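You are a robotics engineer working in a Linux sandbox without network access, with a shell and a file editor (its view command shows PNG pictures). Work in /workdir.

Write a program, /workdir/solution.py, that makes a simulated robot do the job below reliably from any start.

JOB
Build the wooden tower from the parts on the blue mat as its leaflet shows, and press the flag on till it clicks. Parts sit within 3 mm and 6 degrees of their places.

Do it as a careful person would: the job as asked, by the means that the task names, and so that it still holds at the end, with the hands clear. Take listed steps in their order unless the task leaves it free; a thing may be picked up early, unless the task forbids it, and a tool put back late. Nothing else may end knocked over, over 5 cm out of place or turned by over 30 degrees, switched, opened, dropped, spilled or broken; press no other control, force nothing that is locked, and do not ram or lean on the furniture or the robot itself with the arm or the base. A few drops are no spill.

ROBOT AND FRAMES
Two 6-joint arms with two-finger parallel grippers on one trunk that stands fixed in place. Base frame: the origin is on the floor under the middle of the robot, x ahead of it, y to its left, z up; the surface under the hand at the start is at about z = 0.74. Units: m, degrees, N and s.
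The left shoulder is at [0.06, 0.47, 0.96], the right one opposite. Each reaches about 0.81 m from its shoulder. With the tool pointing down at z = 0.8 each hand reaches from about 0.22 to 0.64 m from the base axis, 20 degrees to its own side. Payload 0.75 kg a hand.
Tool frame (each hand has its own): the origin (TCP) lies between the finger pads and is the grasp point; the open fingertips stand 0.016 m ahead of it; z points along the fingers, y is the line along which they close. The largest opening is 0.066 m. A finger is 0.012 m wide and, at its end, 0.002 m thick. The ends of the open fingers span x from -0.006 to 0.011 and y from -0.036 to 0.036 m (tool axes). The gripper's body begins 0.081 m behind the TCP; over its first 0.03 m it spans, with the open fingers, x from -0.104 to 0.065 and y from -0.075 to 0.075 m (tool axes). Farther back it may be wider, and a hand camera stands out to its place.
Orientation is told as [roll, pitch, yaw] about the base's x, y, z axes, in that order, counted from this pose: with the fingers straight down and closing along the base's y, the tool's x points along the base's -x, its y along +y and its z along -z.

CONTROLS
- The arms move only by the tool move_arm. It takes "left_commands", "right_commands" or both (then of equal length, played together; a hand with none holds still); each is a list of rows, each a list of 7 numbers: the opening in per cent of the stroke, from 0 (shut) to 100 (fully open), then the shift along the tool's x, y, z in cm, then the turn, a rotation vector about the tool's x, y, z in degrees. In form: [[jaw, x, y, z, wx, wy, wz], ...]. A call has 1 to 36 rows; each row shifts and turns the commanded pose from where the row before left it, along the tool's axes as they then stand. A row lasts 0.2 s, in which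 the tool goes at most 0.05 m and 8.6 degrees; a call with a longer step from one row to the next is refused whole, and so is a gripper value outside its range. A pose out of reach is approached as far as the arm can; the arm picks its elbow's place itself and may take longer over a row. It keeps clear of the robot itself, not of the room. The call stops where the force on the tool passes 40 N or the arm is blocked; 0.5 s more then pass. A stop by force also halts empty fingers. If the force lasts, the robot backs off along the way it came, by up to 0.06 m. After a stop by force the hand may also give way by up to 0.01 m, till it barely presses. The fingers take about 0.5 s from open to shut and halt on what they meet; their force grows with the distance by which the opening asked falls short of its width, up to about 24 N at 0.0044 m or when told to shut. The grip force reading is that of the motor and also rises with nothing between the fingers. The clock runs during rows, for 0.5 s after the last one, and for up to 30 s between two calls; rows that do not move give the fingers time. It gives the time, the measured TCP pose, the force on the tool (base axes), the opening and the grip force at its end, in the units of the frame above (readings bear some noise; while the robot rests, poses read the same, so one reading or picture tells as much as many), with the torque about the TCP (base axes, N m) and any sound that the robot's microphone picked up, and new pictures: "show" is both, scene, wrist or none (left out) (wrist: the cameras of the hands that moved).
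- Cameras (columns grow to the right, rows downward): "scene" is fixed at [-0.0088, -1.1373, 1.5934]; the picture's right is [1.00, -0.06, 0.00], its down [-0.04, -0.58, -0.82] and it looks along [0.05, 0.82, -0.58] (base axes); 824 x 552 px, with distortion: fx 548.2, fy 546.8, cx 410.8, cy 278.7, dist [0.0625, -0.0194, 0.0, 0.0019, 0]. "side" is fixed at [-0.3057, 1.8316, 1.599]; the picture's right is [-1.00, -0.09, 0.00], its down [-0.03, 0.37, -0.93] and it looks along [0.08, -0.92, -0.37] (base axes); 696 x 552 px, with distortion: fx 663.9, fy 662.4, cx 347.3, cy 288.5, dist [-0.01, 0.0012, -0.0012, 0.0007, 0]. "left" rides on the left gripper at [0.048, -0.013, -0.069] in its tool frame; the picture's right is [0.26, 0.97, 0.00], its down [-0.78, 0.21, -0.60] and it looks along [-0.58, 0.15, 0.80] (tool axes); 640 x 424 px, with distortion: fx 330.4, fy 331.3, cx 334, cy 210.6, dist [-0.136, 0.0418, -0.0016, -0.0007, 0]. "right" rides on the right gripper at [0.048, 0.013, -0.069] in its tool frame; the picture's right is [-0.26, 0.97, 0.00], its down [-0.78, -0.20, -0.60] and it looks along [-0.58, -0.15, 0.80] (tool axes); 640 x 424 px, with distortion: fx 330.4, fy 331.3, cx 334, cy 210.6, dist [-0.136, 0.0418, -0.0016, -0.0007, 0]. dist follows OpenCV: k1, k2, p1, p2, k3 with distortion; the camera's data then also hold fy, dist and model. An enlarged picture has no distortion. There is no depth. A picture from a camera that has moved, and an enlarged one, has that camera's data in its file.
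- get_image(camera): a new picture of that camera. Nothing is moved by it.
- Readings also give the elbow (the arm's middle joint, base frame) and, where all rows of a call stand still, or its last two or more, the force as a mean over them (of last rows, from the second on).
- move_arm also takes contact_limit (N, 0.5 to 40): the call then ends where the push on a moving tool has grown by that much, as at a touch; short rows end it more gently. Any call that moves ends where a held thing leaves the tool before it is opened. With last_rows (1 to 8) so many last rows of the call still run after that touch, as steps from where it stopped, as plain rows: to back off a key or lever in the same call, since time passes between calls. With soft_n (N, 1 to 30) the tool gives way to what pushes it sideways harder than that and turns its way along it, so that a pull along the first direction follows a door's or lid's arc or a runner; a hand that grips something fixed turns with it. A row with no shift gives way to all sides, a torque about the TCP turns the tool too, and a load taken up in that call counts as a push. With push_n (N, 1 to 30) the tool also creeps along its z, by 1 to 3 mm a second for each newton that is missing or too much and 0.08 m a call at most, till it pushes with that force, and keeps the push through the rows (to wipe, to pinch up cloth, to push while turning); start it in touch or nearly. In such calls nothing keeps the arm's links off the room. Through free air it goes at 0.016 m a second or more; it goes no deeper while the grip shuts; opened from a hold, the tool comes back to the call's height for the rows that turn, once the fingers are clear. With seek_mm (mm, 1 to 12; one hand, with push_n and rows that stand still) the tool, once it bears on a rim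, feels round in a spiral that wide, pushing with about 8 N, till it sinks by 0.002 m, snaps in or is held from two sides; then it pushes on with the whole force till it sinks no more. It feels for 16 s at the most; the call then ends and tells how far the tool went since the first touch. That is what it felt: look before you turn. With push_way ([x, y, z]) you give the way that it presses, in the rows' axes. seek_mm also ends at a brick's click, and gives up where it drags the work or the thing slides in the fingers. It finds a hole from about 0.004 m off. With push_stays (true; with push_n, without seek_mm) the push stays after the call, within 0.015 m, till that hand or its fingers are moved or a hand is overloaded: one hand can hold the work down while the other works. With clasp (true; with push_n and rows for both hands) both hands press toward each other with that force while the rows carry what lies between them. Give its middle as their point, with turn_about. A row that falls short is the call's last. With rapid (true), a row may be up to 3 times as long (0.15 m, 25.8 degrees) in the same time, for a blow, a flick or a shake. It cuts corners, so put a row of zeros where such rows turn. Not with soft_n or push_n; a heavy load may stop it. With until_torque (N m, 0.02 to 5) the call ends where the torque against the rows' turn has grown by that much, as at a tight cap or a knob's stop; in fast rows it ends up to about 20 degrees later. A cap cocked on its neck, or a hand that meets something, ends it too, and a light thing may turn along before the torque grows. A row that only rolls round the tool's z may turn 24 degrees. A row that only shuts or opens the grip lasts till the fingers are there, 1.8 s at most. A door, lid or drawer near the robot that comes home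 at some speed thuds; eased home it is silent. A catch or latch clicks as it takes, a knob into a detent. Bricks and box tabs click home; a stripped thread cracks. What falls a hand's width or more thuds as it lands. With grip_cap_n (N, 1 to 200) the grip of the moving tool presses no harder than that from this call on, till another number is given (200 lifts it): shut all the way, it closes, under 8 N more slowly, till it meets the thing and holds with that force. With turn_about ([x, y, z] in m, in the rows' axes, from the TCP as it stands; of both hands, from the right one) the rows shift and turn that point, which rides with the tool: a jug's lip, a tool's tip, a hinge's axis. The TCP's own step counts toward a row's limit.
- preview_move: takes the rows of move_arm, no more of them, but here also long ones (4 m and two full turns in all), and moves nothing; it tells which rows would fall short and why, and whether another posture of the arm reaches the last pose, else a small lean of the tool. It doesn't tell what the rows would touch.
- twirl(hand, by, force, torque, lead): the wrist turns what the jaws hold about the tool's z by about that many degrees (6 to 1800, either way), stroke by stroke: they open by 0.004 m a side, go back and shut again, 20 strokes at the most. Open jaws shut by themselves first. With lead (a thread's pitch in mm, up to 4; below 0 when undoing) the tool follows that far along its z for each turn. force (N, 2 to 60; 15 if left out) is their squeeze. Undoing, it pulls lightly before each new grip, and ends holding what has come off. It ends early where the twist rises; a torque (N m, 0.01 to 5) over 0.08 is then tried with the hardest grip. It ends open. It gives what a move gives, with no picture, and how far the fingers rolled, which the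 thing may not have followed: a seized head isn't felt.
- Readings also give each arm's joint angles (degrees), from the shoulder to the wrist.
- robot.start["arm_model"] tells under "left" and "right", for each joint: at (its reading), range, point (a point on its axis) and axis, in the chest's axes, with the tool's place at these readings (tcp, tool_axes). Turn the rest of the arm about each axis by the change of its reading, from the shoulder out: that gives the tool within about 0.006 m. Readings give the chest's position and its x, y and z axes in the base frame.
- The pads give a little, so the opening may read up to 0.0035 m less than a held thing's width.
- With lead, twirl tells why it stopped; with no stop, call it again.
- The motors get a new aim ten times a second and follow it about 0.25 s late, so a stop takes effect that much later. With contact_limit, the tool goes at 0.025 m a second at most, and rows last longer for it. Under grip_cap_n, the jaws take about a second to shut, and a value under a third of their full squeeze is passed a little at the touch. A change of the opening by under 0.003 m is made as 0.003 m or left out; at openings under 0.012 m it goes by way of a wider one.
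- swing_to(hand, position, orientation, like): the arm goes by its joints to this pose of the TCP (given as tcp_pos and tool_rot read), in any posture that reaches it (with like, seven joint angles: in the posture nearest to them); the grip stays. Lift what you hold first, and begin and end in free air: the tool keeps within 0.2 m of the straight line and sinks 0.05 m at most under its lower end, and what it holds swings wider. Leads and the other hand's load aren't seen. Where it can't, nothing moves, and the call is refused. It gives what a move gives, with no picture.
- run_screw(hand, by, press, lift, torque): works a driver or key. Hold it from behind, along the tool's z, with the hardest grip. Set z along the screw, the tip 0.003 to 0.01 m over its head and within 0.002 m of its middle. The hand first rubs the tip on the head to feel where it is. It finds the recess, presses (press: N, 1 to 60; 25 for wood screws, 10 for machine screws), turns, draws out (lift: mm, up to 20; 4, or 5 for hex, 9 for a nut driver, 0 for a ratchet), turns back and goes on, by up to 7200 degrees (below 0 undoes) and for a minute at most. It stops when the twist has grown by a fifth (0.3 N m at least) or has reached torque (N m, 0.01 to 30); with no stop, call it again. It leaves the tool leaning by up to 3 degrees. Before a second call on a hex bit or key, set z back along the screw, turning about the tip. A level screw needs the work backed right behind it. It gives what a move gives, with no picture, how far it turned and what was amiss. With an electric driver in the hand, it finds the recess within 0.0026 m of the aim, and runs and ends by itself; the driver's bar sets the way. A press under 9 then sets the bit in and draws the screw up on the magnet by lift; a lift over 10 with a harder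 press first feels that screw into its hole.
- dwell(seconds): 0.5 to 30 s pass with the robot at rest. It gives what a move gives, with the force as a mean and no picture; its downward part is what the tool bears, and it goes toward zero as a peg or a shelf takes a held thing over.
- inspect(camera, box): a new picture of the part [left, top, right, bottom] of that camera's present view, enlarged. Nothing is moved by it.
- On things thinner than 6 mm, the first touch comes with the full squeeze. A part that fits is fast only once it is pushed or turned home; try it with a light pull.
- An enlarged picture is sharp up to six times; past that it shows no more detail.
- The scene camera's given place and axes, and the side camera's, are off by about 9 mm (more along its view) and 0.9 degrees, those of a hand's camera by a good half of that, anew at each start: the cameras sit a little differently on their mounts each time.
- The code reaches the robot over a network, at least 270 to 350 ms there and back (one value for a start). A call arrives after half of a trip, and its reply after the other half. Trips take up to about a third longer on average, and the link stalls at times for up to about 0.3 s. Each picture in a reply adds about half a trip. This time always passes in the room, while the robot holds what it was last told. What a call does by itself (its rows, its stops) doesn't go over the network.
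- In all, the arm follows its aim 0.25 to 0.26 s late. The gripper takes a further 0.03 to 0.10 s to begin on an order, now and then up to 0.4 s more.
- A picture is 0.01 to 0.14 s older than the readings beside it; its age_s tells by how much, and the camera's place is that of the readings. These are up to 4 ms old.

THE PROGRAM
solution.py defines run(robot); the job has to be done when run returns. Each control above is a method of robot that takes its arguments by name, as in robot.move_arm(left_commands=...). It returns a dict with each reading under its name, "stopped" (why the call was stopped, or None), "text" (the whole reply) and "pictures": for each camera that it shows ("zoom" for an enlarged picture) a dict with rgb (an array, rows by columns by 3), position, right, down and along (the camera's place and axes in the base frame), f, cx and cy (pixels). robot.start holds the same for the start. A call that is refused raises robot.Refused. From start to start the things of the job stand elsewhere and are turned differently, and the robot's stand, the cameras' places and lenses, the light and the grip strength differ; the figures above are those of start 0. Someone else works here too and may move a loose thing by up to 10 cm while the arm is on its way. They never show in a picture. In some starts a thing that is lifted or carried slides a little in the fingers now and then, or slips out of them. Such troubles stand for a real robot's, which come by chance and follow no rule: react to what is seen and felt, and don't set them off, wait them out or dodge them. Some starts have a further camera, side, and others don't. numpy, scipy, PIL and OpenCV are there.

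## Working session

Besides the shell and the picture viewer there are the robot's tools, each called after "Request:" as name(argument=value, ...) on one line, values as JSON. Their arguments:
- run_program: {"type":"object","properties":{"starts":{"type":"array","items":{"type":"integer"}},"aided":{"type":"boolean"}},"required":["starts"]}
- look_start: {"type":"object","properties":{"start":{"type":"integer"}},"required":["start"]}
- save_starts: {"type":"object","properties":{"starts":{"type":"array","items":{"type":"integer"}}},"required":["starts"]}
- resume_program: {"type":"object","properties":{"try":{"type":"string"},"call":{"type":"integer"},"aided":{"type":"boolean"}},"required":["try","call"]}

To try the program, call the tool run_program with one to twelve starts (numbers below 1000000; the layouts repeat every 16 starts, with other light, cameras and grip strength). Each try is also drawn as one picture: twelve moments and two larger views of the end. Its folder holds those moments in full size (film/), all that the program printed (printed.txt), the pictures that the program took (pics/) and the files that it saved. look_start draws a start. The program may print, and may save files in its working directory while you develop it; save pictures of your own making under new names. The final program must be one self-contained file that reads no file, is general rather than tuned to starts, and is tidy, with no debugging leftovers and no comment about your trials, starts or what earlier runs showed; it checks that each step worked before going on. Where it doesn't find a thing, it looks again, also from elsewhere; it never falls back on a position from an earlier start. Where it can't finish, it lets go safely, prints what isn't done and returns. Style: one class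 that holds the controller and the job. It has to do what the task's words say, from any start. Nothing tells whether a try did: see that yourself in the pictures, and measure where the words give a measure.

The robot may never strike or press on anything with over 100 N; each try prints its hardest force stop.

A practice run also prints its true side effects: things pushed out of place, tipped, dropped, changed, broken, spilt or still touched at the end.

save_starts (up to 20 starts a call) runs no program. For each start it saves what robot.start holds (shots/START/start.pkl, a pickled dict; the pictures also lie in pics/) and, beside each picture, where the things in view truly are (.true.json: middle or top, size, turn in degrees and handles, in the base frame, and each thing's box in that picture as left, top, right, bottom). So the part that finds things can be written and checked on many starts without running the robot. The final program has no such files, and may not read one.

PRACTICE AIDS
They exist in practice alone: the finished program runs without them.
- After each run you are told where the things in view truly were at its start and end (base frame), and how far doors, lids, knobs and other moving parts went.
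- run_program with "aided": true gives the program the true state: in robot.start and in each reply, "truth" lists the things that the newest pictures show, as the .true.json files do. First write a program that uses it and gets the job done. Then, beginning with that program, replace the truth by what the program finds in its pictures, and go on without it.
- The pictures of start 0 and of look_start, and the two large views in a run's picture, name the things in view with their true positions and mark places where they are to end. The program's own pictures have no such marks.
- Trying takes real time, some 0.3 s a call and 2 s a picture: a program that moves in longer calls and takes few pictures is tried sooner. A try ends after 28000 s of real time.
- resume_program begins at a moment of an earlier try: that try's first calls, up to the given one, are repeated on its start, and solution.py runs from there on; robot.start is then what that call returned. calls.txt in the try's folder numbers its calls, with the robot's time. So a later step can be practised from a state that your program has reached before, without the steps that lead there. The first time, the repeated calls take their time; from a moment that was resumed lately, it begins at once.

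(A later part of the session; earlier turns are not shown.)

```bash
cd /workdir && cat src/e_ctrl.py src/f_look.py src/g_find.py
```

```text
# ---------------------------------------------------------------- the controller and the job

FRICTION = np.array([0.33, 0.26, 0.25, 0.08, 0.07, 0.28]) * DEG
COMPLIANCE = np.array([0, 1, 1.1, 6, 1.8, 0]) * DEG / 100
STIFFNESS = np.array([200, 350, 430, 50, 120, 25]) * 1000.0
PARKED = np.array([0, -12, 100, 0, 92, 0]) * DEG
QUARTER_TURNS = spin(Z, np.arange(4) * np.pi / 2)

# The leaflet's steps: the part, its seats on the base, the parts that carry it, and how deep it engages.
LEAFLET = [Record(name=name, seats=QUARTER_TURNS[:count] @ pose(seat), below=below, depth=depth) for name, count, seat, below, depth in (
    ("large leg", 4, (-49, -49, 8), "base", 6),
    ("arch", 4, (0, -60, 8), "base", 6),
    ("large deck", 1, (0, 0, 68), "large leg", 6.1),
    ("small leg", 4, (-27, -27, 75), "large deck", 4.9),
    ("small deck", 1, (0, 0, 120.9), "small leg", 6.1),
    ("wide shaft", 1, (0, 0, 127.9), "small deck", 4.9),
    ("middle shaft", 1, (0, 0, 169.8), "wide shaft", 8),
    ("narrow shaft", 1, (0, 0, 208.3), "middle shaft", 8.1),
    ("cabin", 1, (0, 0, 242.8), "narrow shaft", 8.1),
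    ("dome", 1, (0, 0, 254.7), "cabin", 7.1),
    ("flag", 1, (0, 0, 271.7), "dome", 6))]


def sag(hand, q):
    """By how much the joints must be aimed beyond q to bear the arm's weight there."""
    frames = arm_poses(hand, q[..., None, :] + 1e-6 * np.eye(7, 6))
    energy = sum(share * frame[..., 2, 3] for share, frame in zip((0.17, 0.105, 0.065), frames))
    return COMPLIANCE * (energy[..., :6] - energy[..., 6:]) / 1e-6


def new_part(name):
    """A part has a pose while its place on the table is known, and a seat once it is in the tower."""
    return Record(name=name, shape=SHAPES[name], pose=None, seat=None, doubtful=False, failures=0)


class TowerBuilder:
    """Every check that fails raises a RuntimeError; the job then goes on from what the cameras show."""

    def __init__(self, robot):
        self.robot = robot
        self.arms = {hand: Record(hand=hand, error=np.zeros(6), bias=np.zeros(6), friction=FRICTION.copy(), aim=None,
                                  jaw=FULL_OPENING, held=None, parked=True) for hand in HANDS}
        self.base, self.site, self.lost_at = new_part("base"), None, None
        self.parts = [new_part(step.name) for step in LEAFLET for _ in step.seats]
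        self.blue, self.clutter = np.zeros(MAP_SIZE, bool), np.full(MAP_SIZE, TABLE, "f4")
        self.note(robot.start)

    # ------------------------------------------------------------ what stands where

    def built(self):
        return [part for part in self.parts if part.seat is not None]

    def loose(self, but=None):
        return [part for part in self.parts if part.pose is not None and part is not but]

    def missing(self):
        return [part for part in self.parts if part.pose is None and part.seat is None
                and all(arm.held is not part for arm in self.arms.values())]

    def tower(self, but=None):
        if self.base.pose is None:
            return []
        return [(self.base.shape, self.base.pose)] * (but is not self.base) + [
            (part.shape, self.base.pose @ part.seat) for part in self.built()]

    def bodies(self, but=None):
        return self.tower(but) + [(part.shape, part.pose) for part in self.loose(but)]

    # ------------------------------------------------------------ moving

    def note(self, reading):
        for hand, arm in self.arms.items():
            arm.q, arm.opening = read_joints(reading, hand), reading[hand + "_width"] * 1000
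        self.reading = reading
        return reading

    def tool(self, arm):
        """Where the tool truly is."""
        return forward(arm.hand, arm.q + arm.error)

    def joints(self, arm, tool):
        """The readings at which the tool truly has this pose."""
        return backward(arm.hand, tool) - arm.error

    def anchor(self, arm):
        """Makes the commanded pose, from which all rows count, a known one."""
        arm.aim = arm.q + sag(arm.hand, arm.q) + arm.bias
        aim = forward(arm.hand, arm.aim)
        turn = Rotation.from_rotvec(rotvec(aim @ POINTING_DOWN)).as_euler("xyz", degrees=True)
        self.note(self.robot.swing_to(hand=arm.hand, position=(aim[:3, 3] / 1000).tolist(), orientation=turn.tolist()))

    def send(self, arm, aims, **options):
        """Leads the commanded pose through these joint angles, a row for each or as many as it takes."""
        path = [arm.aim]
        for aim in aims:
            step = offset(*forward(arm.hand, np.array([path[-1], aim])))
            count = max(np.linalg.norm(step[:3]) / 45, np.linalg.norm(step[3:]) / (8 * DEG), 1)
            path += list(np.linspace(path[-1], aim, int(np.ceil(count)) + 1)[1:])
        poses = forward(arm.hand, np.array(path))
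        steps = inv(poses[:-1]) @ poses[1:]
        rows = np.c_[np.full(len(steps), 100 * arm.jaw / FULL_OPENING).clip(0, 100), steps[:, :3, 3] / 10, rotvec(steps) / DEG]
        for some in np.array_split(rows, -(-len(rows) // 36)):
            if self.note(self.robot.move_arm(**{arm.hand + "_commands": some.tolist()}, **options))["stopped"]:
                arm.aim = arm.q
                raise RuntimeError(self.reading["stopped"])
        arm.aim = path[-1]
        if arm.held and arm.opening < 3:
            raise RuntimeError(f"the {arm.held.name} has slipped out")

    def follow(self, arm, path, free=True):
        """Moves through these readings, aiming beyond them by the sag and the friction of each joint.

        In free air, what the arm falls short by improves the aim of the next move.
        """
        path = np.r_[[arm.q], path]
        way = np.sign(np.diff(path, axis=0)) * (np.ptp(path, axis=0) > 0.03 * DEG)
        weight = sag(arm.hand, path)
        aims = path + weight + arm.bias + (arm.friction + 0.38 * abs(weight)) * np.r_[0.8 * way[:1], way]
        self.send(arm, np.r_[aims, aims[-1:]])
        if free:
            short = (path[-1] - arm.q).clip(-0.4 * DEG, 0.4 * DEG) * (abs(path[-1] - path[0]) > 0.3 * DEG)
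            arm.bias += 0.15 * short
            arm.friction += 0.1 * short * way[-1]

    def carried(self, arm):
        """Points on the hand and on what it holds, in the tool's axes."""
        points = hand_points(max(arm.jaw, arm.opening))
        return np.r_[points, apply(arm.in_hand, arm.held.shape.corners)] if arm.held else points

    def travel(self, arm, tool, alone=True):
        """Takes the tool to a pose: straight up, over all that stands in the way, and straight down."""
        for other in self.arms.values():
            if alone and other is not arm and not other.parked:
                self.park(other)
        heights = np.maximum(height_map(self.bodies(), TABLE, 18), self.clutter)
        ends, routes = np.array([self.tool(arm), tool]), []
        for top in ends[:, 2, 3].min() + np.arange(0, 420, 20):
            up, down = (self.joints(arm, pose(np.outer(np.linspace(0, rise, 1 + int(np.ceil(rise / 25))), Z)) @ end)
                        .clip(JOINT_LOW, JOINT_HIGH) for end, rise in zip(ends, (top - ends[:, 2, 3]).clip(0)))
            length = np.linalg.norm(offset(*forward(arm.hand, np.array([up[-1], down[-1]])))[:3])
            share = np.linspace(0, 1, 3 + int(max(length / 30, abs(down[-1] - up[-1]).max() / (6 * DEG))))
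            across = up[-1] + np.outer(share - 0.1 * np.sin(2 * np.pi * share), down[-1] - up[-1])
            points = arm_points(arm.hand, np.r_[across, (across[1:] + across[:-1]) / 2] + arm.error, self.carried(arm))
            routes.append((intrusion(heights, points).max(), np.r_[up[1:], across[len(up) == 1:], down[::-1][len(down) == 1:]]))
            if routes[-1][0] < 0:
                break
        arm.parked = False
        self.follow(arm, min(routes, key=lambda route: route[0])[1])

    def stroke(self, arm, tool, pace=10.0, free=True):
        """Moves the tool along a straight line, by pace in each row."""
        start = self.tool(arm)
        step = offset(start, tool)
        count = int(np.ceil(max(np.linalg.norm(step[:3]) / pace, np.linalg.norm(step[3:]) / (5 * DEG), 1)))
        self.follow(arm, self.joints(arm, nudge(start, np.outer(np.arange(1, count + 1) / count, step))), free)

    def settle(self, arm, tool, point, tolerance):
        """Strokes to a pose till the given point of the tool is there within the tolerances along x, y and z."""
        for _ in range(5):
            self.stroke(arm, tool, 6)
            if (abs(offset(self.tool(arm), tool, point)) < np.r_[tolerance, [1.2 * DEG] * 3]).all():
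                break

    def grip(self, arm, opening):
        arm.jaw = min(opening, FULL_OPENING)
        self.send(arm, [arm.aim] * 2)

    def park(self, arm):
        self.travel(arm, forward(arm.hand, PARKED), alone=False)
        arm.parked = True

    # ------------------------------------------------------------ looking

    def view(self, arm, picture):
        tool = self.tool(arm)
        return make_view(picture, tool @ arm.mount, fingers_at(tool, arm.opening))

    def snapshot(self, arm):
        return self.robot.get_image(camera=arm.hand)["pictures"][arm.hand]

    def enlarge(self, arm, box):
        return self.view(arm, self.robot.inspect(camera=arm.hand, box=[round(v) for v in box])["pictures"]["zoom"])

    def zoom(self, arm, points, margin):
        """An enlarged view that holds the points and a margin round them."""
        lens = self.robot.start["pictures"][arm.hand]
        size, local = np.array(lens["rgb"].shape[1::-1]), apply(inv(self.tool(arm) @ arm.mount), points)
        rays = np.concatenate([(local[:, :2] + side * margin) / local[:, 2:].clip(20) for side in (-1, 1)]).clip(-1.1, 1.1)
        bend = np.polyval([*lens["dist"][1::-1], 1], (rays ** 2).sum(1, keepdims=True))
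        pixels = (rays * bend * lens["f"] + [lens["cx"], lens["cy"]]).clip(0, size)
        half = size / 2 * max(*np.ptp(pixels, axis=0) / size, 1 / 6)
        middle = np.clip((pixels.min(0) + pixels.max(0)) / 2, half, size - half)
        return self.enlarge(arm, np.r_[middle - half, middle + half])

    def viewpoints(self, arm, target, distance):
        """Tool poses in reach from which the camera has the target above the fingertips."""
        yaw, tilt, side = grid(np.arange(-90, 91, 15) * DEG, np.arange(-20, 46, 5) * DEG, np.arange(-30, 31, 10) * DEG).T
        turned = spin(Z, yaw) @ spin(Y, -tilt) @ spin(X, side) @ POINTING_DOWN
        tools = pose(target) @ turned @ pose(-apply(arm.mount, distance * unit(np.array([[0, -0.3, 1]])))[0])
        return tools[joint_room(self.joints(arm, tools)) > 4 * DEG]

    def face(self, arm, target, distance, yaw=0, tilt=0):
        """Turns the camera to the target, with the tool as near to the wished yaw and tilt as can be."""
        tools = self.viewpoints(arm, target, distance)
        miss = rotvec(tools @ inv(spin(Z, yaw) @ spin(Y, -tilt) @ POINTING_DOWN))
        if len(tools):
            self.travel(arm, tools[np.linalg.norm(miss * [1, 1, 0.4], axis=1).argmin()])
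        return len(tools) > 0

    # ------------------------------------------------------------ calibrating

    def find_mount(self, arm, pictures):
        """Finds where the camera sits on the hand, from the fingers in its pictures."""
        given, camera = self.robot.start["pictures"][arm.hand], np.eye(4)
        camera[:3] = np.c_[given["right"], given["down"], given["along"], np.array(given["position"]) * 1000]
        mount = inv(read_tool(self.robot.start, arm.hand)) @ pose(camera[:3, 3], rotvec(camera))
        view = make_view({**given, "rgb": np.mean([picture["rgb"] for picture in pictures], 0, "f4")}, mount)
        (far, far_at), (near, near_at) = fingers_at(np.eye(4), arm.opening)
        spread, attached = [5, 3.5, 5] + [0.4 * DEG] * 3, [(far, inv(near_at) @ far_at)]
        found = search(view, near, near_at, spread, attached=attached, tries=6)
        found = fit(view, near, near_at, spread, start=found.pose, attached=attached)
        arm.mount = near_at @ inv(found.pose) @ mount
        arm.lens = make_view(given, arm.mount)

    def first_sight(self, arm):
        """Finds the camera's mount, and the base, which may seem askew to an arm that is not calibrated."""
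        shape, pictures = SHAPES["base"], [self.robot.start["pictures"][arm.hand]]
        self.find_mount(arm, pictures)
        for x, y, yaw in ((540, -30, 0), (540, 0, 0.5), (560, 120, 0), (560, -160, 0), (420, 0, -0.5)):
            target = np.array([x, y, TABLE])
            self.face(arm, target, 440, yaw)
            pictures.append(self.snapshot(arm))
            if len(pictures) > 2:
                self.find_mount(arm, pictures)
                view = self.view(arm, pictures[-1])
                fits = [fit(view, shape, at, [20, 20, 20, 0.08, 0.08, 0.1], (5, 4, 3, 2, 1.5, 1, 1))
                        for at in candidates(view, shape, RESTS["base"][:1], target, 280, lambda spots: TABLE, 8)]
                found = max(fits, key=lambda f: f.score * (f.seen > 0.3))
                if found.score > 0.5:
                    return found
        raise RuntimeError("the base is nowhere to be seen")

    def adjust(self, sightings):
        """Finds the joint offsets, and the base's place, that best explain all sightings of the base."""
        shape, start = SHAPES["base"], level(sightings[0].base)

        def unpack(x):
            return dict(zip(HANDS, x[:12].reshape(2, 6) * DEG)), start @ pose(x[12:15], x[15] * DEG * Z)

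        def misses(x):
            errors, base = unpack(x)
            return np.r_[np.ravel([s.weight @ offset(base, forward(s.hand, s.q + errors[s.hand]) @ s.seen, shape.centre)
                                   for s in sightings]), x / ([1, 1, 1, 3, 1.5, 3] * 2 + [99, 99, 0.7, 99])]

        result = least_squares(misses, np.zeros(16), loss="soft_l1", f_scale=2)
        errors, self.base.pose = unpack(result.x)
        for hand, arm in self.arms.items():
            arm.error = errors[hand]

    def calibrate(self):
        """Looks at the base from several sides with each hand, to learn how far the joint readings are off."""
        shape, sightings = SHAPES["base"], []
        for arm, side in zip(self.arms.values(), (1, -1)):
            found = self.first_sight(arm)
            if sightings:
                found.pose = min(found.pose @ shape.alike, key=lambda at: abs(heading(at @ inv(self.base.pose))))
            for k, (distance, yaw, tilt) in enumerate([(0, 0, 0), (330, -45, 10), (250, -70, 25), (250, 0, 5), (280, 30, 25), (260, -40, -10)]):
                if k:
                    if not self.face(arm, self.base.pose[:3, 3], distance, side * yaw * DEG, tilt * DEG):
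                        continue
                    view = self.zoom(arm, apply(self.base.pose, shape.corners), 12)
                    found = search(view, shape, self.base.pose, [6, 6, 4, 0.015, 0.015, 0.03])
                    found = fit(view, shape, found.pose, [6, 6, 6, 0.03, 0.03, 0.03])
                if found.score > 0.5:
                    doubt = np.linalg.inv(found.information) + np.diag([0.7] * 3 + [0.2 * DEG] * 3) ** 2
                    sightings.append(Record(hand=arm.hand, q=arm.q, base=found.pose, seen=inv(self.tool(arm)) @ found.pose,
                                            weight=np.linalg.inv(np.linalg.cholesky(doubt))))
                    self.adjust(sightings)

    # ------------------------------------------------------------ finding the parts

    def identify(self, arm, target, reach, fallen, least):
        """Looks round the target for the missing parts, and keeps those that bear a closer look."""
        view = self.enlarge(arm, [174, 0, 494, 212])
        view.cover += self.bodies()
        self.blue |= on_table(view, view.rgb[..., 2] > 1.22 * view.rgb[..., 0])
        levels = cv2.dilate(height_map([body for body in self.tower() if body[0].radius > 70], TABLE, 0), np.ones((21, 21)))
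        names, guesses = {part.name for part in self.missing()}, []
        spread = np.array([2, 2, 2] + [0.05 if fallen else 0.01] * 2 + [0.05])
        for name in sorted(names):
            shape, rests = SHAPES[name], RESTS[name][slice(None) if fallen else slice(1, 3) if name == "flag" else slice(1)]
            for at in candidates(view, shape, rests, target, reach, lambda spots: levels[cells(spots)], 6 + 12 // len(names)):
                found = fit(view, shape, at, 1.5 * spread, (2.5, 2, 1.4, 1))
                if found.score > 0.48 and found.seen > 0.4 and found.pose[0, 3] > NEAR_EDGE and wooden(view, shape, found.pose):
                    guesses.append(Record(name=name, shape=shape, pose=found.pose, score=found.score))
        guesses.sort(key=lambda guess: -guess.score - guess.shape.radius / 300)
        while guesses := [guess for guess in guesses if any(part.name == guess.name for part in self.missing())
                          and not any(overlap(guess, part) for part in self.loose())]:
            view = self.zoom(arm, apply(guesses[0].pose, guesses[0].shape.corners), 15)
            near = np.array([np.linalg.norm(offset(guesses[0].pose, guess.pose)[:3]) < 20 for guess in guesses])
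            fits = [(guess.name, search(view, guess.shape, guess.pose, spread, self.bodies())) for guess in itertools.compress(guesses, near)]
            name, found = max(fits, key=lambda entry: entry[1].score * (entry[1].seen > 0.4))
            if found.score > least and found.seen > 0.4:
                next(part for part in self.missing() if part.name == name).pose = found.pose
            guesses = list(itertools.compress(guesses, ~near))

    def survey(self, stations, distance, yaw, fallen, least):
        """Each hand looks over its side of the table from these stations, as long as parts are missing."""
        for arm, side in zip(self.arms.values(), (1, -1)):
            for x, y in stations:
                target = np.array([x, side * y, TABLE])
                if self.missing() or self.site is None and yaw < 0:
                    arm.jaw = FULL_OPENING
                    if self.face(arm, target, distance, side * yaw, 0.1):
                        self.identify(arm, target, 0.65 * distance, fallen, least)

    def nearest_arm(self, point):
        return min(self.arms.values(), key=lambda arm: np.linalg.norm(point - SHOULDER[arm.hand]))

    def review(self, arm, target):
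        """Takes for missing whatever part near the target is no longer where it was."""
        for part in self.loose():
            if np.linalg.norm((part.pose[:3, 3] - target)[:2]) < 90:
                view = self.zoom(arm, apply(part.pose, part.shape.corners), 15)
                found = search(view, part.shape, part.pose, [3, 3, 2, 0.01, 0.01, 0.05], self.bodies(part))
                if found.seen > 0.5:
                    part.pose = found.pose if found.score > 0.6 else None

    def find_missing(self):
        """Looks near the place where a part was lost, and then over the whole table, ever more closely."""
        if self.lost_at is not None:
            target, self.lost_at = np.r_[self.lost_at[:2], TABLE], None
            arm = self.nearest_arm(target)
            arm.jaw = FULL_OPENING
            for yaw, tilt in ((0, 0.1), (-1, 0.3), (1, 0.3)):
                if self.missing() and self.face(arm, target, 380, yaw, tilt):
                    self.review(arm, target)
                    self.identify(arm, target, 150, True, 0.66)
        fine = [(x, y) for x, ys in ((310, (70, 240, 410)), (470, (430, 250, 70)), (650, (80, 250, 420))) for y in ys]
        self.survey([(370, 135), (370, 355), (590, 355), (590, 135)], 450, -0.25, False, 0.7)
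        self.survey(fine, 380, 0.3, False, 0.65)
        self.survey(fine, 380, -0.7, True, 0.6)
        if self.missing():
            raise LookupError(f"a {self.missing()[0].name} is nowhere to be seen")

    def check(self, arm, part, spread):
        """Takes a close look at a loose part or the base, to see exactly where it is."""
        view = self.zoom(arm, apply(part.pose, part.shape.corners), 14)
        found = search(view, part.shape, part.pose, spread, self.bodies(part))
        if found.score < 0.55:
            self.lose(part, part.pose)
            raise RuntimeError(f"the {part.name} is not where it was")
        part.pose = self.keep_yaw(part, part.pose, found.pose)

    def lose(self, part, at):
        if part is self.base:
            self.site = None
            self.base.doubtful = True
        else:
            part.pose, self.lost_at = None, at[:3, 3]

    def find_base(self):
        """Finds the base, with all that stands on it, after it has been moved."""
        before, shape = self.base.pose, self.base.shape
        arm, attached = self.nearest_arm(before[:3, 3]), [(part.shape, part.seat) for part in self.built()]
        for yaw in (0, -0.8, 0.8):
            if self.face(arm, before[:3, 3], 450, yaw, 0.15):
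                view = self.view(arm, self.snapshot(arm))
                found = max((fit(view, shape, at, [5, 5, 2, 0.01, 0.01, 0.1], (3, 2, 1.5, 1, 1), attached=attached)
                             for at in candidates(view, shape, RESTS["base"][:1], before[:3, 3], 150, lambda spots: TABLE, 8)),
                            key=lambda f: f.score * (f.seen > 0.2))
                if found.score > 0.5:
                    self.base.pose = level(min(found.pose @ QUARTER_TURNS, key=lambda at: abs(heading(at @ inv(before)))))
                    self.base.doubtful = False
                    return
        raise LookupError("the base is nowhere to be seen")

    @staticmethod
    def keep_yaw(part, before, after):
        """The dome's yaw does not show from above, so a new sighting leaves it as it was."""
        return after @ spin(Z, heading(inv(after) @ before)) if part.name == "dome" else after

    def check_held(self, arm, view):
        """Measures how the held part sits between the fingers. Tells whether that worked."""
        view, shape = moved(view, inv(self.tool(arm))), arm.held.shape
        for spread in ([1.5, 0.7, 1.5, 0.02, 0.05, 0.02], [5, 1, 5, 0.03, 0.2, 0.03]):
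            found = search(view, shape, arm.in_hand, spread)
            if found.score > 0.62:
                break
        if found.score > 0.5:
            refined = fit(view, shape, found.pose, [2, 1, 2, 0.04, 0.1, 0.04], (1.4, 1, 1))
            arm.in_hand = self.keep_yaw(arm.held, arm.in_hand, refined.pose)
        return found.score > 0.5
```

```bash
cd /workdir && cat src/h_plan.py src/i_job.py
```

```text
    # ------------------------------------------------------------ planning

    def map_mat(self):
        """Outlines the mat. Off it, and away from the parts, other things may stand: the farther, the taller."""
        _, labels, sizes, _ = cv2.connectedComponentsWithStats(self.blue.astype(np.uint8))
        mat = np.argwhere(labels == 1 + sizes[1:, cv2.CC_STAT_AREA].argmax()) + MAP_CORNER
        self.mat, x = outline(mat), MAP_CORNER[0] + np.arange(MAP_SIZE[0])[:, None]
        away = distance_from(self.mat | (height_map(self.bodies(), 0, 15) > 0) | (x < mat[:, 0].min()))
        self.clutter = (TABLE + np.minimum(1.3 * away, np.where(x > mat[:, 0].max(), 250, 130))).astype("f4")

    def room(self, but):
        """Height maps of what the hand must keep off, and of what it had better keep off."""
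        loose, tower = [(part.shape, part.pose) for part in self.loose(but)], self.tower(but)
        return Record(hard=np.maximum(height_map(loose, TABLE + 1, 3.5), height_map(tower, TABLE, 1.5)),
                      soft=height_map(loose + tower, TABLE, 8))

    def effort(self, room, tools, openings):
        """How awkward these tool poses are for either arm; infinite where they are out of reach or blocked."""
        costs, tilt = np.full((2, len(tools)), np.inf), np.arccos(np.clip(-tools[:, 2, 2], -1, 1))
        for cost, arm in zip(costs, self.arms.values()):
            able = np.flatnonzero((tilt < 65 * DEG) & (np.linalg.norm(apply(tools, -HAND_LENGTH * Z[None])[:, 0] - SHOULDER[arm.hand], axis=1) < 605))
            if not len(able):
                continue
            q = self.joints(arm, np.array([tools[able], tools[able] @ pose(-STAND_OFF * Z), pose(40 * Z) @ tools[able]]))
            slack = joint_room(q).min(0)
            able, q, slack = able[slack > 2 * DEG], q[0, slack > 2 * DEG], slack[slack > 2 * DEG]
            if not len(able):
                continue
            points = arm_points(arm.hand, q + arm.error, hand_points(openings[able]))
            depth = np.max([intrusion(room.hard, points - back * tools[able, None, :3, 2]) for back in (0, 12, 24, 36)], 0)
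            cost[able] = np.where(depth > 0, np.inf, (tilt[able] / (30 * DEG)) ** 2 + 8 * DEG / slack
                                  + intrusion(room.soft, points).clip(0, 10) / 7 + intrusion(self.clutter, points).clip(0) / 12)
        return costs

    def stops(self, part, at, reserved=False):
        """Poses in which a part can rest on the mat, well clear of all else."""
        rests = RESTS[part.name][:1 if at[2, 2] > 0.9 else 3]
        clear = distance_from((height_map(self.bodies(part), 0, 0) > 0) | reserved) - max(span_of(part.shape, t) for t in rests)
        spots = grid(np.arange(280, 640, 10), np.arange(-450, 451, 10), [TABLE])
        spots = spots[(distance_from(~self.mat)[cells(spots)] > 15) & (clear[cells(spots)] > 10)]
        merit = clear[cells(spots)].clip(0, 25) - abs(spots[:, 0] - 340) / 15 - abs(abs(spots[:, 1]) - 150) / 40
        chosen = []
        for spot in spots[np.argsort(-merit)]:
            if len(chosen) < 12 and all(np.linalg.norm(spot - other) > 45 for other in chosen):
                chosen.append(spot)
        return [pose(spot, yaw * Z) @ rest for spot in chosen for rest in rests for yaw in np.arange(0, 360, 20) * DEG]

    def corridor(self, site):
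        """What the base sweeps on its way to a site, and the loose parts that stand in it."""
        way = nudge(self.base.pose, np.outer(np.linspace(0, 1, 5), offset(self.base.pose, site)))
        swept = distance_from(outline(apply(way, square(150, 0)).reshape(-1, 3))) < 12
        return swept, [part for part in self.loose() if swept[cells(apply(part.pose, part.shape.points))].any()]

    def choose_site(self):
        """A place for the tower where both hands reach all seats, with few parts in the way."""
        yaw = np.round(heading(self.base.pose) / (np.pi / 2)) * np.pi / 2
        sites = pose(grid((370, 385, 400, 415), (-20, 0, 20, 40, 60), [TABLE]), yaw * Z)
        return min(sites, key=lambda site: len(self.corridor(site)[1]) + (site[0, 3] - 370) / 25 + abs(site[1, 3] - 20) / 40)

    def plan(self, parts, goals, grasps, may_stop=False):
        """The first carry of the easiest way for one of the parts to one of the goals, by way of stops where need be."""
        def costs(room, poses):
            return np.array([self.effort(room, at @ grasps.tools, grasps.openings) for at in poses]).reshape(-1, 2, len(grasps.tools))

        plans = []
        for with_stops in (False, True)[:1 + may_stop]:
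            for part in parts:
                room, stops = self.room(part), self.stops(part, part.pose) if with_stops else []
                sunk = max(0, TABLE - apply(part.pose, part.shape.corners)[:, 2].min())
                start, finish, pause = costs(room, [pose(sunk * Z) @ part.pose]), costs(room, goals), costs(room, stops)
                to_go = finish
                for _ in range(2):
                    onward = (pause + to_go.min(0)).min((1, 2), keepdims=True) + STOP_EFFORT
                    to_go = np.r_[finish, pause + onward]
                total = start + to_go + part.failures * np.random.default_rng(part.failures).random(start.shape)
                target, hand, index = np.unravel_index(total.argmin(), total.shape)
                plans.append(Record(part=part, arm=self.arms[HANDS[hand]], grasp=grasps.tools[index], width=grasps.widths[index],
                                    opening=grasps.openings[index], goal=[*goals, *stops][target], last=target < len(goals),
                                    effort=total.min()))
            best = min(plans, key=lambda plan: plan.effort)
            if best.effort < STOP_EFFORT + 2:
                break
        return best

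    def plan_carry(self, parts, goals):
        """Like plan. Where no proper grasp reaches any of the parts, a rough one brings one of them nearer."""
        best = self.plan(parts, goals, GRASPS[parts[0].name], may_stop=True)
        for part in parts:
            if np.isinf(best.effort):
                stops = [stop for stop in self.stops(part, part.pose) if stop[2, :3] @ part.pose[2, :3] > 0.95]
                best = self.plan([part], stops[::3], rough_grasps(part.name, part.pose))
                best.last = False
        if np.isinf(best.effort):
            raise LookupError(f"there is no way to carry the {best.part.name}")
        return best

    # ------------------------------------------------------------ handling a part

    def pick(self, plan):
        """Closes the fingers on a part."""
        arm, part, grasp, planned = plan.arm, plan.part, plan.grasp, plan.part.pose
        arm.jaw = plan.opening
        self.travel(arm, part.pose @ grasp @ pose(-STAND_OFF * Z))
        for _ in range(3):
            before = part.pose
            self.check(arm, part, [3, 3, 2, 0.012, 0.012, 0.05])
            if (abs(offset(planned, part.pose)) > [12, 12, 12, 0.2, 0.2, 0.2]).any():
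                raise RuntimeError(f"the {part.name} has moved")
            if (abs(offset(before, part.pose, apply(grasp, PAD[None])[0])) < [3, 3, 3, 0.06, 0.06, 0.06]).all():
                break
            self.stroke(arm, part.pose @ grasp @ pose(-STAND_OFF * Z))
        part.failures += 1
        self.stroke(arm, part.pose @ grasp @ pose(-12 * Z))
        self.settle(arm, part.pose @ grasp, PAD, [1.3, 1.3, 1.3])
        arm.in_hand = inv(self.tool(arm)) @ part.pose
        self.grip(arm, 0)
        if not plan.width - 4 < arm.opening < plan.opening - 5:
            self.grip(arm, plan.opening)
            raise RuntimeError(f"the fingers have missed the {part.name}")
        arm.held, part.pose = part, part.pose if part is self.base else None
        part.failures -= 1

    def release(self, arm):
        """Lets go, draws the fingers back, and looks at how the part has come to rest."""
        part, arm.held = arm.held, None
        part.pose = self.tool(arm) @ arm.in_hand
        self.grip(arm, arm.opening + 11)
        self.stroke(arm, self.tool(arm) @ pose(-STAND_OFF * Z), free=False)
        self.check(arm, part, [2, 2, 2, 0.03, 0.03, 0.03])

    def set_down(self, arm, goal):
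        """Puts the held part on the table."""
        self.travel(arm, pose(25 * Z) @ goal @ inv(arm.in_hand))
        self.check_held(arm, self.zoom(arm, apply(self.tool(arm) @ arm.in_hand, arm.held.shape.corners), 12))
        self.stroke(arm, pose(10 * Z) @ goal @ inv(arm.in_hand))
        self.stroke(arm, pose(-2 * Z) @ goal @ inv(arm.in_hand), 4, free=False)
        self.release(arm)

    def slide_base(self):
        """Pinches the base's rim and slides it to the site. Where no pinch gets it there, it stays."""
        plan = self.plan([self.base], [self.site], GRASPS["base"])
        if np.isinf(plan.effort):
            self.site = self.base.pose
            return
        self.pick(plan)
        height = (self.tool(plan.arm) @ plan.arm.in_hand)[2, 3] - TABLE + 1
        self.stroke(plan.arm, pose(height * Z) @ self.site @ inv(plan.arm.in_hand), 6, free=False)
        self.release(plan.arm)

    def find_hole(self, arm):
        """Shows the dome's underside to the other hand's camera, to learn how its square hole is turned."""
        other = next(other for other in self.arms.values() if other is not arm)
        side, shape = np.sign(SHOULDER[other.hand][1]), arm.held.shape
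        spot = np.array([self.base.pose[0, 3] + 110, 0, TABLE + 370])
        swing, roll, twist = grid(np.arange(-30, 31, 15) * DEG, np.arange(60, 101, 10) * DEG, np.arange(0, 360, 15) * DEG).T
        tools = pose(spot) @ spin(Z, swing) @ spin(X, side * roll) @ spin(Z, twist) @ inv(arm.in_hand)
        merit = joint_room(self.joints(arm, tools)).clip(None, 15 * DEG) + 0.3 * roll.clip(None, 90 * DEG) - 0.1 * abs(swing)
        self.travel(arm, tools[merit.argmax()])
        dome = self.tool(arm) @ arm.in_hand
        swing, pitch, twist = grid(np.arange(-45, 46, 15) * DEG, np.arange(40, 101, 10) * DEG, np.arange(0, 360, 15) * DEG).T
        tools = (pose(dome[:3, 3]) @ spin(Z, swing) @ spin(X, -side * pitch) @ spin(Z, twist) @ POINTING_DOWN
                 @ pose(-apply(other.mount, 200 * unit(np.array([[0, -0.3, 1]])))[0]))
        merit = joint_room(self.joints(other, tools)).clip(None, 15 * DEG) + unit(dome[:3, 3] - (tools @ other.mount)[:, :3, 3]) @ dome[:3, 2]
        other.jaw = FULL_OPENING
        self.travel(other, tools[merit.argmax()], alone=False)
        view = self.zoom(other, apply(dome, shape.corners), 22)
        fingers = fingers_at(self.tool(arm), arm.opening)
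        found = search(view, shape, dome, [6, 6, 6, 0.02, 0.02, 0.02], attached=[(s, inv(dome) @ t) for s, t in fingers])
        cover = [(s, found.pose @ inv(dome) @ t) for s, t in fingers]
        fits = [fit(view, shape, found.pose @ spin(Z, yaw), [1, 1, 1, 0.1, 0.1, 0.1], (4, 3, 2, 1.4, 1, 1), cover=cover)
                for yaw in np.arange(-45, 45, 15) * DEG]
        hole = max(fits, key=lambda f: f.score)
        self.park(other)
        if hole.score < 0.5:
            raise RuntimeError("the dome's hole does not show")
        arm.in_hand = arm.in_hand @ spin(Z, heading(inv(dome) @ hole.pose))

    def vantage(self, arm, hover, support):
        """A pose near the hover from which the camera sees past the held part onto its support."""
        shifts = np.r_[[0 * Z], [spin(Z, turn)[:3, 0] * reach for reach in (25, 50, 90) for turn in np.arange(0, 360, 45) * DEG]]
        tools, heights, merits = pose(shifts) @ hover, height_map(self.bodies(), TABLE, 7), []
        for tool, shift in zip(tools, shifts):
            way = pose(np.outer((0.35, 0.7, 1), shift)) @ hover
            clear = joint_room(self.joints(arm, tool)) > 2 * DEG and intrusion(heights, apply(way, self.carried(arm))).max() < 0
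            cover = fingers_at(tool, arm.opening) + [(arm.held.shape, tool @ arm.in_hand)]
            seen = len(edge_points(moved(arm.lens, tool), support, cover).points) if clear or not shift.any() else 0
            merits.append(np.log(seen + 0.1) - np.linalg.norm(shift) / 80)
        return tools[np.argmax(merits)]

    def sight(self, arm, step, seat):
        """Looks at the held part and its support in one picture. Returns the pose that the part is to have."""
        seats = [(part.shape, part.seat) for part in self.built()]
        below = [(part.shape, part.seat) for part in self.built() if part.name == step.below] or [(self.base.shape, np.eye(4))]
        support = [(shape, self.base.pose @ at) for shape, at in below]
        self.travel(arm, self.vantage(arm, self.base.pose @ pose((step.depth + 20) * Z) @ seat @ inv(arm.in_hand), support))
        held = (arm.held.shape, self.tool(arm) @ arm.in_hand)
        view = self.zoom(arm, np.concatenate([apply(at, shape.corners) for shape, at in support + [held]]), 10)
        if not self.check_held(arm, view):
            raise RuntimeError(f"the {arm.held.name} is not as it was in the fingers")
        cover = [(arm.held.shape, self.tool(arm) @ arm.in_hand)] + [(part.shape, part.pose) for part in self.loose()]
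        tower = search(view, self.base.shape, self.base.pose, [3, 3, 2, 0.004, 0.004, 0.015], cover, seats)
        (shape, first), guess = below[0], tower.pose @ below[0][1]
        cover += [(s, tower.pose @ at) for s, at in [(self.base.shape, np.eye(4))] + seats if s is not shape]
        found = fit(view, shape, guess, [1.5, 1.5, 1.5, 0.006, 0.006, 0.02], cover=cover,
                    attached=[(s, inv(first) @ at) for s, at in below[1:]])
        if min(tower.score, found.score) < 0.5:
            self.lose(self.base, None)
            raise RuntimeError("the tower is not where it was")
        self.base.pose = level(tower.pose)
        goal = self.base.pose @ seat
        goal[:3, 3] = (found.pose @ inv(first) @ seat)[:3, 3]
        return goal

    def press(self, arm, goal):
        """Presses the held flag straight down, harder and harder, till it clicks."""
        for force in (6, 10, 14, 18, 22, 25, 28, 31, 31):
            slope = jacobian(arm.hand, arm.q)
            miss = offset(self.tool(arm), goal @ inv(arm.in_hand)) * [1, 1, 0, 1, 1, 1]
            torque = slope.T @ np.r_[-force * Z, np.cross((goal - self.tool(arm))[:3, 3], -force * Z)]
            self.send(arm, [arm.q + sag(arm.hand, arm.q) + arm.bias + np.linalg.solve(slope, miss) + torque / STIFFNESS] * 3)
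            if "click" in self.reading["text"]:
                return True
        return False

    def insert(self, arm, goal, depth):
        """Lowers the held part into its seat, circling where it meets the rim. Tells whether it went in."""
        def tool(x=0, y=0, z=0):
            return goal @ pose([x, y, z]) @ inv(arm.in_hand)

        def height():
            return (inv(goal) @ self.tool(arm) @ arm.in_hand)[2, 3]

        self.stroke(arm, tool(z=depth + 20), 15)
        self.stroke(arm, tool(z=depth + 10))
        self.settle(arm, tool(z=depth + 3), arm.in_hand[:3, 3], [0.7, 0.7, 2])
        self.stroke(arm, tool(z=depth - 3.5), 3.3, free=False)
        for radius in (1.2, 1.8):
            if height() > depth - 2:
                turns = np.arange(12) * np.pi / 4
                circles = [tool(radius * np.cos(turn), radius * np.sin(turn), depth - 2.5) for turn in turns]
                self.follow(arm, self.joints(arm, np.array(circles + [tool(z=depth - 4)])), free=False)
        if height() < depth - 2:
            self.stroke(arm, tool(z=-1.5), 3, free=False)
        return height() < 2

    def seat(self, arm, step, seats):
        """Puts the held part into the handiest of the seats, and sees that it sits there."""
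        part = arm.held
        costs = self.effort(self.room(part), self.base.pose @ seats @ inv(arm.in_hand), np.full(len(seats), arm.opening + 10))
        seat = seats[costs[HANDS.index(arm.hand)].argmin()]
        for _ in range(4):
            goal = self.sight(arm, step, seat)
            home = self.insert(arm, goal, step.depth)
            if part.name == "flag":
                home = self.press(arm, goal)
            if home:
                self.check_held(arm, self.zoom(arm, apply(goal, part.shape.corners), 10))
            if home and sits(self.tool(arm) @ arm.in_hand, goal):
                self.release(arm)
                if not sits(part.pose, goal):
                    raise RuntimeError(f"the {part.name} has not stayed in its seat")
                part.pose, part.seat = None, seat
                return
            self.stroke(arm, pose((step.depth + 12) * Z) @ self.tool(arm), 5, free=False)
        raise RuntimeError(f"the {part.name} does not go in")

    # ------------------------------------------------------------ the job

    def put_aside(self, arm):
        """Frees the hand after a setback."""
        part = arm.held
        if arm.opening < 3:
            arm.held = None
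            self.lose(part, self.tool(arm))
        elif part is self.base:
            self.release(arm)
        else:
            stops = np.array(self.stops(part, self.tool(arm) @ arm.in_hand))
            costs = self.effort(self.room(part), stops @ inv(arm.in_hand), np.full(len(stops), arm.opening + 10))
            self.set_down(arm, stops[costs[HANDS.index(arm.hand)].argmin()])

    def bring_base_near(self):
        """Takes one part out of the base's way or, with none left there, slides the base."""
        swept, in_the_way = self.corridor(self.site)
        if in_the_way:
            plan = self.plan_carry(in_the_way[:1], self.stops(in_the_way[0], in_the_way[0].pose, swept))
            self.pick(plan)
            self.set_down(plan.arm, plan.goal)
        else:
            self.slide_base()

    def build_on(self):
        """Carries a part of the leaflet's first unfinished step to its seat, or to a stop on the way."""
        step = next(step for step in LEAFLET if any(part.name == step.name for part in self.loose()))
        taken = [part.seat[:3, 3] for part in self.built()]
        turns = SHAPES[step.name].alike if len(step.seats) > 1 else QUARTER_TURNS
        seats = np.concatenate([seat @ turns for seat in step.seats if not any(np.allclose(seat[:3, 3], at) for at in taken)])
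        plan = self.plan_carry([part for part in self.loose() if part.name == step.name], self.base.pose @ seats)
        self.pick(plan)
        if not plan.last:
            return self.set_down(plan.arm, plan.goal)
        if step.name == "dome":
            self.find_hole(plan.arm)
        self.seat(plan.arm, step, seats)

    def advance(self):
        """Does the one thing that is due next."""
        for arm in self.arms.values():
            if arm.held:
                return self.put_aside(arm)
        if self.base.doubtful:
            return self.find_base()
        if self.missing():
            return self.find_missing()
        if self.site is None:
            self.site = self.choose_site()
        if len(self.built()) < 8 and (abs(offset(self.base.pose, self.site)) > [15, 15, 15, 0.15, 0.15, 0.15]).any():
            return self.bring_base_near()
        self.build_on()

    def back_off(self):
        """Gets the working hand out of any touch."""
        for arm in self.arms.values():
            if not arm.parked and arm.held is not self.base:
                if arm.held and arm.opening < 3:
                    self.lose(arm.held, self.tool(arm))
                    arm.held = None
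                self.stroke(arm, pose(15 * Z) @ self.tool(arm) if arm.held else self.tool(arm) @ pose(-20 * Z), free=False)

    def prepare(self):
        for arm in self.arms.values():
            self.anchor(arm)
            arm.parked = False
        self.calibrate()
        self.find_missing()
        self.map_mat()

    def build(self):
        setbacks = 0
        while len(self.built()) < len(self.parts):
            try:
                self.advance()
            except RuntimeError as setback:
                print("Setback:", setback)
                setbacks += 1
                if setbacks > 12:
                    raise
                self.back_off()
```

```bash
cd /workdir && for f in dev/mk.sh dev/hook.py dev/lib.py dev/sub.py dev/world.py dev/t21.py dev/t16.py dev/x_survey.py dev/mont.py; do echo "## $f"; cat $f; done; ls runs
```

```text
## dev/mk.sh
#!/bin/bash
# usage: mk.sh [exp.py]  (no argument: the final program)
cd /workdir
if [ -z "$1" ]; then cat src/[a-z]_*.py > solution.py; else cat src/[a-y]_*.py dev/hook.py "$@" > solution.py; fi
python3 -c "import ast;ast.parse(open('solution.py').read())" && wc -l solution.py
## dev/hook.py

import pickle, time
class Recorder:
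    def __init__(s,robot): s.r=robot; s.start=robot.start; s.Refused=robot.Refused; s.log=[('start',{},s.slim(robot.start))]; s.t0=time.time()
    def slim(s,r):
        r=dict(r); r['pictures']={k:{**p,'rgb':cv2.imencode('.png',np.ascontiguousarray(p['rgb']))[1]} for k,p in (r.get('pictures') or {}).items()}; return r
    def __getattr__(s,name):
        def call(**kw):
            r=getattr(s.r,name)(**kw); s.log.append((name,kw,s.slim(r))); return r
        return call
    def save(s): pickle.dump(s.log,open('log.pkl','wb')); print('real time %.0f s, %d calls'%(time.time()-s.t0,len(s.log)))
MOVES=[]
_follow=TowerBuilder.follow
def follow_(s,arm,path,*a,**k):
    q0=arm.q; ok=_follow(s,arm,path,*a,**k); MOVES.append((arm.hand,q0,np.array(path),arm.aim.copy(),arm.q.copy(),ok,len(s.robot.log) if hasattr(s.robot,'log') else 0)); return ok
TowerBuilder.follow=follow_
np.set_printoptions(precision=2,suppress=True,linewidth=200)
U=np.array([1,1,1,1/DEG,1/DEG,1/DEG])
def run(robot):
    rec=Recorder(robot)
    try: main(rec)
    finally: rec.save(); pickle.dump(MOVES,open('moves.pkl','wb'))
## dev/lib.py
import sys,glob,pickle,json,time,os
sys.path.insert(0,'/workdir/dev')
open('/tmp/all.py','w').write(''.join(open(_f).read() for _f in sorted(glob.glob('/workdir/src/[a-y]_*.py')))); exec(compile(open('/tmp/all.py').read(),'/tmp/all.py','exec'))
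from mont import mont
np.set_printoptions(precision=2,suppress=True,linewidth=200)
U=np.array([1,1,1,1/DEG,1/DEG,1/DEG])
def draw(v,bodies,img=None,k=1,cover=(),col=None):
    img=cv2.resize(v.rgb,None,fx=k,fy=k,interpolation=cv2.INTER_CUBIC).clip(0,255).astype('u1') if img is None else img
    e=edge_points(v,list(bodies),list(cover))
    for p,a,K in zip((e.pixels+.5)*k-.5,e.normal,e.printed):
        t=np.array([a[1],-a[0]])*1.5
        cv2.line(img,tuple(((p-t)*16).astype(int)),tuple(((p+t)*16).astype(int)),col or [(0,255,255),(255,0,0)][int(K)],1,cv2.LINE_AA,4)
    return img
def campose(p):
    T=np.eye(4); T[:3,:3]=Rotation.from_matrix(np.c_[p['right'],p['down'],p['along']]).as_matrix(); T[:3,3]=np.array(p['position'])*1000; return T
def load(run):
    d=run if os.path.isdir(str(run)) else sorted(glob.glob('/workdir/runs/%03d_*'%run))[0]
    L=pickle.load(open(d+'/log.pkl','rb'))
    for n,kw,r in L:
        for p in r['pictures'].values(): p['rgb']=cv2.imdecode(p['rgb'],1)
    return L
class Dummy:
    class Refused(Exception): pass
    def __init__(s,L): s.start=L[0][2]
def shots(L):
    out=[]; last=None
    for i,(n,kw,r) in enumerate(L):
        if 'left_tcp_pos' in r: last=r
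        if n in('get_image','inspect') and kw['camera'] in HANDS:
            h=kw['camera']; out.append(Record(i=i,hand=h,q=read_joints(last,h),opening=last[h+'_width']*1000,pic=list(r['pictures'].values())[0],r=last))
    return out
## dev/sub.py
def sub(p,*pairs):
    p='/workdir/src/'+p if '/' not in p else p
    s=open(p).read()
    for a,b in pairs:
        assert a in s,(p,a); s=s.replace(a,b)
    open(p,'w').write(s)
## dev/world.py
exec(open('/workdir/dev/lib.py').read())
def world(s):
    d=sorted(glob.glob('/workdir/runs/01[89]_start%d'%s))[0]; base,arms,parts,blue,DBG=pickle.load(open(d+'/world.pkl','rb'))
    b=TowerBuilder(Dummy(load(d)[:1])); b.base.pose=base; b.blue=np.unpackbits(blue).reshape(800,1400)>0
    for h,a in b.arms.items(): vars(a).update(vars(arms[h])); a.lens=make_view(b.robot.start['pictures'][h],a.mount)
    for p,(n,t,sc) in zip(b.parts,parts): p.pose=t
    extra={3:[(360,120,44)],4:[(758,262,-132)],12:[(579,417,28),(424,-140,0)],8:[(255,-130,20)],10:[(663,-137,14)]}
    for p,(x,y,a) in zip(b.missing(),extra.get(s,[])): p.pose=pose([x,y,TABLE],a*DEG*Z)@RESTS[p.name][1 if p.name=='flag' else 0]
    b.map_mat(); return b
## dev/t21.py
exec(open('/workdir/dev/world.py').read())
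T=TowerBuilder; OUT=[]
def pick(s,p):
    arm,part=p.arm,p.part; arm.in_hand=inv(p.grasp); arm.held=part; arm.opening=p.width; t=part.pose@p.grasp; OUT.extend(['ROUGH']*int(p.opening>p.width+11)); arm.q=s.joints(arm,t)
    OUT.append('%s%s:%s%d'%(part.name[0],part.name.split()[-1][0],arm.hand[0].upper(),np.degrees(np.arccos(-t[2,2].clip(-1,1)))))
    if part is not s.base: part.pose=None
def set_down(s,arm,goal): arm.held.pose=goal; arm.held=None; OUT[-1]+='>(%d,%d)'%tuple(goal[:2,3])
def seat(s,arm,step,seats):
    part=arm.held; c=s.effort(s.room(part),s.base.pose@seats@inv(arm.in_hand),np.full(len(seats),arm.opening+10))[HANDS.index(arm.hand)]
    part.seat=seats[c.argmin()]; arm.held=None
def stroke(s,arm,tool,*a,**k): arm.q=s.joints(arm,tool)
def release(s,arm): arm.held.pose=s.tool(arm)@arm.in_hand; arm.held=None
_plan=T.plan
def plan(s,*a,**k):
    p=_plan(s,*a,**k)
    if p.effort>7: OUT.append('[%.0f]'%p.effort)
    return p
T.pick,T.set_down,T.seat,T.stroke,T.release,T.find_hole,T.plan=pick,set_down,seat,stroke,release,lambda s,a:0,plan
for s in map(int,sys.argv[1:]):
    b=world(s); OUT.clear(); t0=time.time()
    try:
        while len(b.built())<20 and len(OUT)<70: b.advance()
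    except LookupError as e: OUT.append('FAIL %s'%e)
    print(s,b.site[:2,3],sum(':' in o for o in OUT),'%.0fs'%(time.time()-t0),' '.join(OUT),flush=True)
## dev/t16.py
exec(open('/workdir/dev/lib.py').read())
NAMES={'tower base':'base','large tower leg':'large leg','tower arch':'arch','large tower deck':'large deck','small tower leg':'small leg','small tower deck':'small deck','wide tower shaft':'wide shaft'}
def truth(s):
    th={}
    for f in glob.glob('/workdir/shots/%d/pics/*.true.json'%(s%16)):
        for t in json.load(open(f))['things']: th[(t['name'],tuple(t['centre']))]=t
    return [(NAMES[t['name']],np.array(t['centre'])*1000,t['yaw']) for t in th.values()]
def top(base,parts,blue,k=.6):
    im=np.zeros((800,1400,3),'u1'); im[blue]=(40,60,140)
    h=height_map([(SHAPES['base'],base)]+[(SHAPES[n],p) for n,p,_ in parts if p is not None],TABLE,0); im[h>TABLE]=np.outer(100+2*(h[h>TABLE]-TABLE),[1,.8,.4]).astype('u1')
    im=np.ascontiguousarray(im[120:700,250:1250][::-1,::-1])
    for n,p,sc in parts:
        if p is not None: cv2.putText(im,n[0]+n.split()[-1][0]+'%d'%(sc*100),(int(1249-700-p[1,3])+12,int(699+100-p[0,3])),0,.6,(255,255,255),2)
    return cv2.resize(im,None,fx=k,fy=k,interpolation=cv2.INTER_AREA)
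if __name__=='__main__':
  ims=[]
  for d in sys.argv[1:]:
    s=int(d.split('start')[1]); base,arms,parts,blue,DBG=pickle.load(open(d+'/world.pkl','rb')); blue=np.unpackbits(blue).reshape(800,1400)>0
    T=truth(s); err=[]
    for n,p,sc in parts+[('base',base,1)]:
        c=[t for t in T if t[0]==n]
        if c and p is not None: t=min(c,key=lambda t:np.linalg.norm(t[1]-centre_of(SHAPES[n],p))); err.append(centre_of(SHAPES[n],p)-t[1])
    err=np.array(err); print(s,'missing',[n for n,p,_ in parts if p is None],'err mean',err.mean(0),'max dev',abs(err-err.mean(0)).max(0),'min score %.2f'%min(sc for _,p,sc in parts if p is not None))
    good=[];bad=[]
    for i,n,p,sc,seen,share,col,wood,*_ in DBG:
        ok=any(n==m and q is not None and np.linalg.norm(q[:3,3]-p[:3,3])<6 for m,q,_ in parts)
        near=any(q is not None and np.linalg.norm(q[:3,3]-p[:3,3])<20 for m,q,_ in parts)
        (good if ok else bad).append((round(float(sc),2),n,i,round(float(wood),2),round(share,2),'near' if near else p[:2,3].round().tolist()))
    print('  zooms',len({x[0] for x in DBG}),'worst good',sorted(good)[:3],'minwood',min(g[3] for g in good)); print('  best bad',sorted(bad,key=lambda b:-b[0])[:4])
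    ims.append(top(base,parts,blue,.45))
  mont(ims,min(4,len(ims)),450)
## dev/x_survey.py
DBG=[]
def debug(s,view,g,f,first):
    m=(silhouette(view,[(g.shape,g.pose)])>0)&(silhouette(view,view.cover)==0); px=view.rgb[m]
    DBG.append((len(s.robot.log),g.name,g.pose,f.score,f.seen,f.seen/len(facing(g.shape,g.pose,view.eye)),np.percentile(px,[25,50,75],axis=0) if len(px) else None,((px[:,0]>1.15*px[:,1])&(px[:,1]>1.1*px[:,2])).mean() if len(px) else 0,view.focal,view.middle,view.camera,first))
TowerBuilder.debug=debug
import io,contextlib
def main(robot):
    b=TowerBuilder(robot); f=open('out.txt','w')
    with contextlib.redirect_stdout(f):
        for arm in b.arms.values(): b.anchor(arm)
        b.park(b.arms['right']); b.calibrate()
        b.survey(np.array([(390,135),(390,355),(590,355),(590,135)]),[n for n,_,_ in LEAFLET])
    print([p.name for p in b.missing()])
    pickle.dump((b.base.pose,b.arms,[(p.name,p.pose,p.score) for p in b.parts],np.packbits(b.blue),DBG),open('world.pkl','wb'))
## dev/mont.py
import sys
from PIL import Image, ImageDraw
def mont(files,cols=3,w=640,out='/workdir/pics/m.png',rot=False):
    ims=[Image.open(f).convert('RGB') if isinstance(f,str) else Image.fromarray(f) for f in files]
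    ims=[i.resize((w,round(i.size[1]*w/i.size[0])),Image.LANCZOS) for i in ims]
    h=max(i.size[1] for i in ims)
    W=Image.new('RGB',(w*cols,h*((len(ims)+cols-1)//cols)))
    for k,i in enumerate(ims):
        if rot: i=i.rotate(180)
        if isinstance(files[k],str): ImageDraw.Draw(i).text((3,3),files[k].split('/')[-1],fill=(255,255,0))
        W.paste(i,((k%cols)*w,(k//cols)*h))
    W.save(out)
if __name__=='__main__':
    mont(sys.argv[3:],int(sys.argv[1]),int(sys.argv[2]))
002_start0
003_start0
004_start0
005_start0
006_start0
007_start0
008_start0
009_start0
010_start0
011_start0
012_start0
013_start0
014_start0
015_start0
016_start1
016_start4
016_start6
017_start0
018_start0
018_start2
019_start1
019_start10
019_start12
019_start14
019_start3
019_start4
019_start5
019_start7
019_start8
019_start9
```

```bash
cd /workdir && python3 dev/mont.py 2 700 start0/pics/000_scene.png start0/pics/000_left.png start0/pics/000_right.png start0/pics/000_side.png; ls runs/019_start4 runs/019_start4/film
```

```text
runs/019_start4:
calls.txt
film
film.png
log.pkl
moves.pkl
out.txt
pics
printed.txt
solution.py
world.pkl

runs/019_start4/film:
00_0s.png
01_13s.png
02_28s.png
03_49s.png
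04_67s.png
05_82s.png
06_104s.png
07_121s.png
08_139s.png
09_171s.png
10_206s.png
11_232s.png
```

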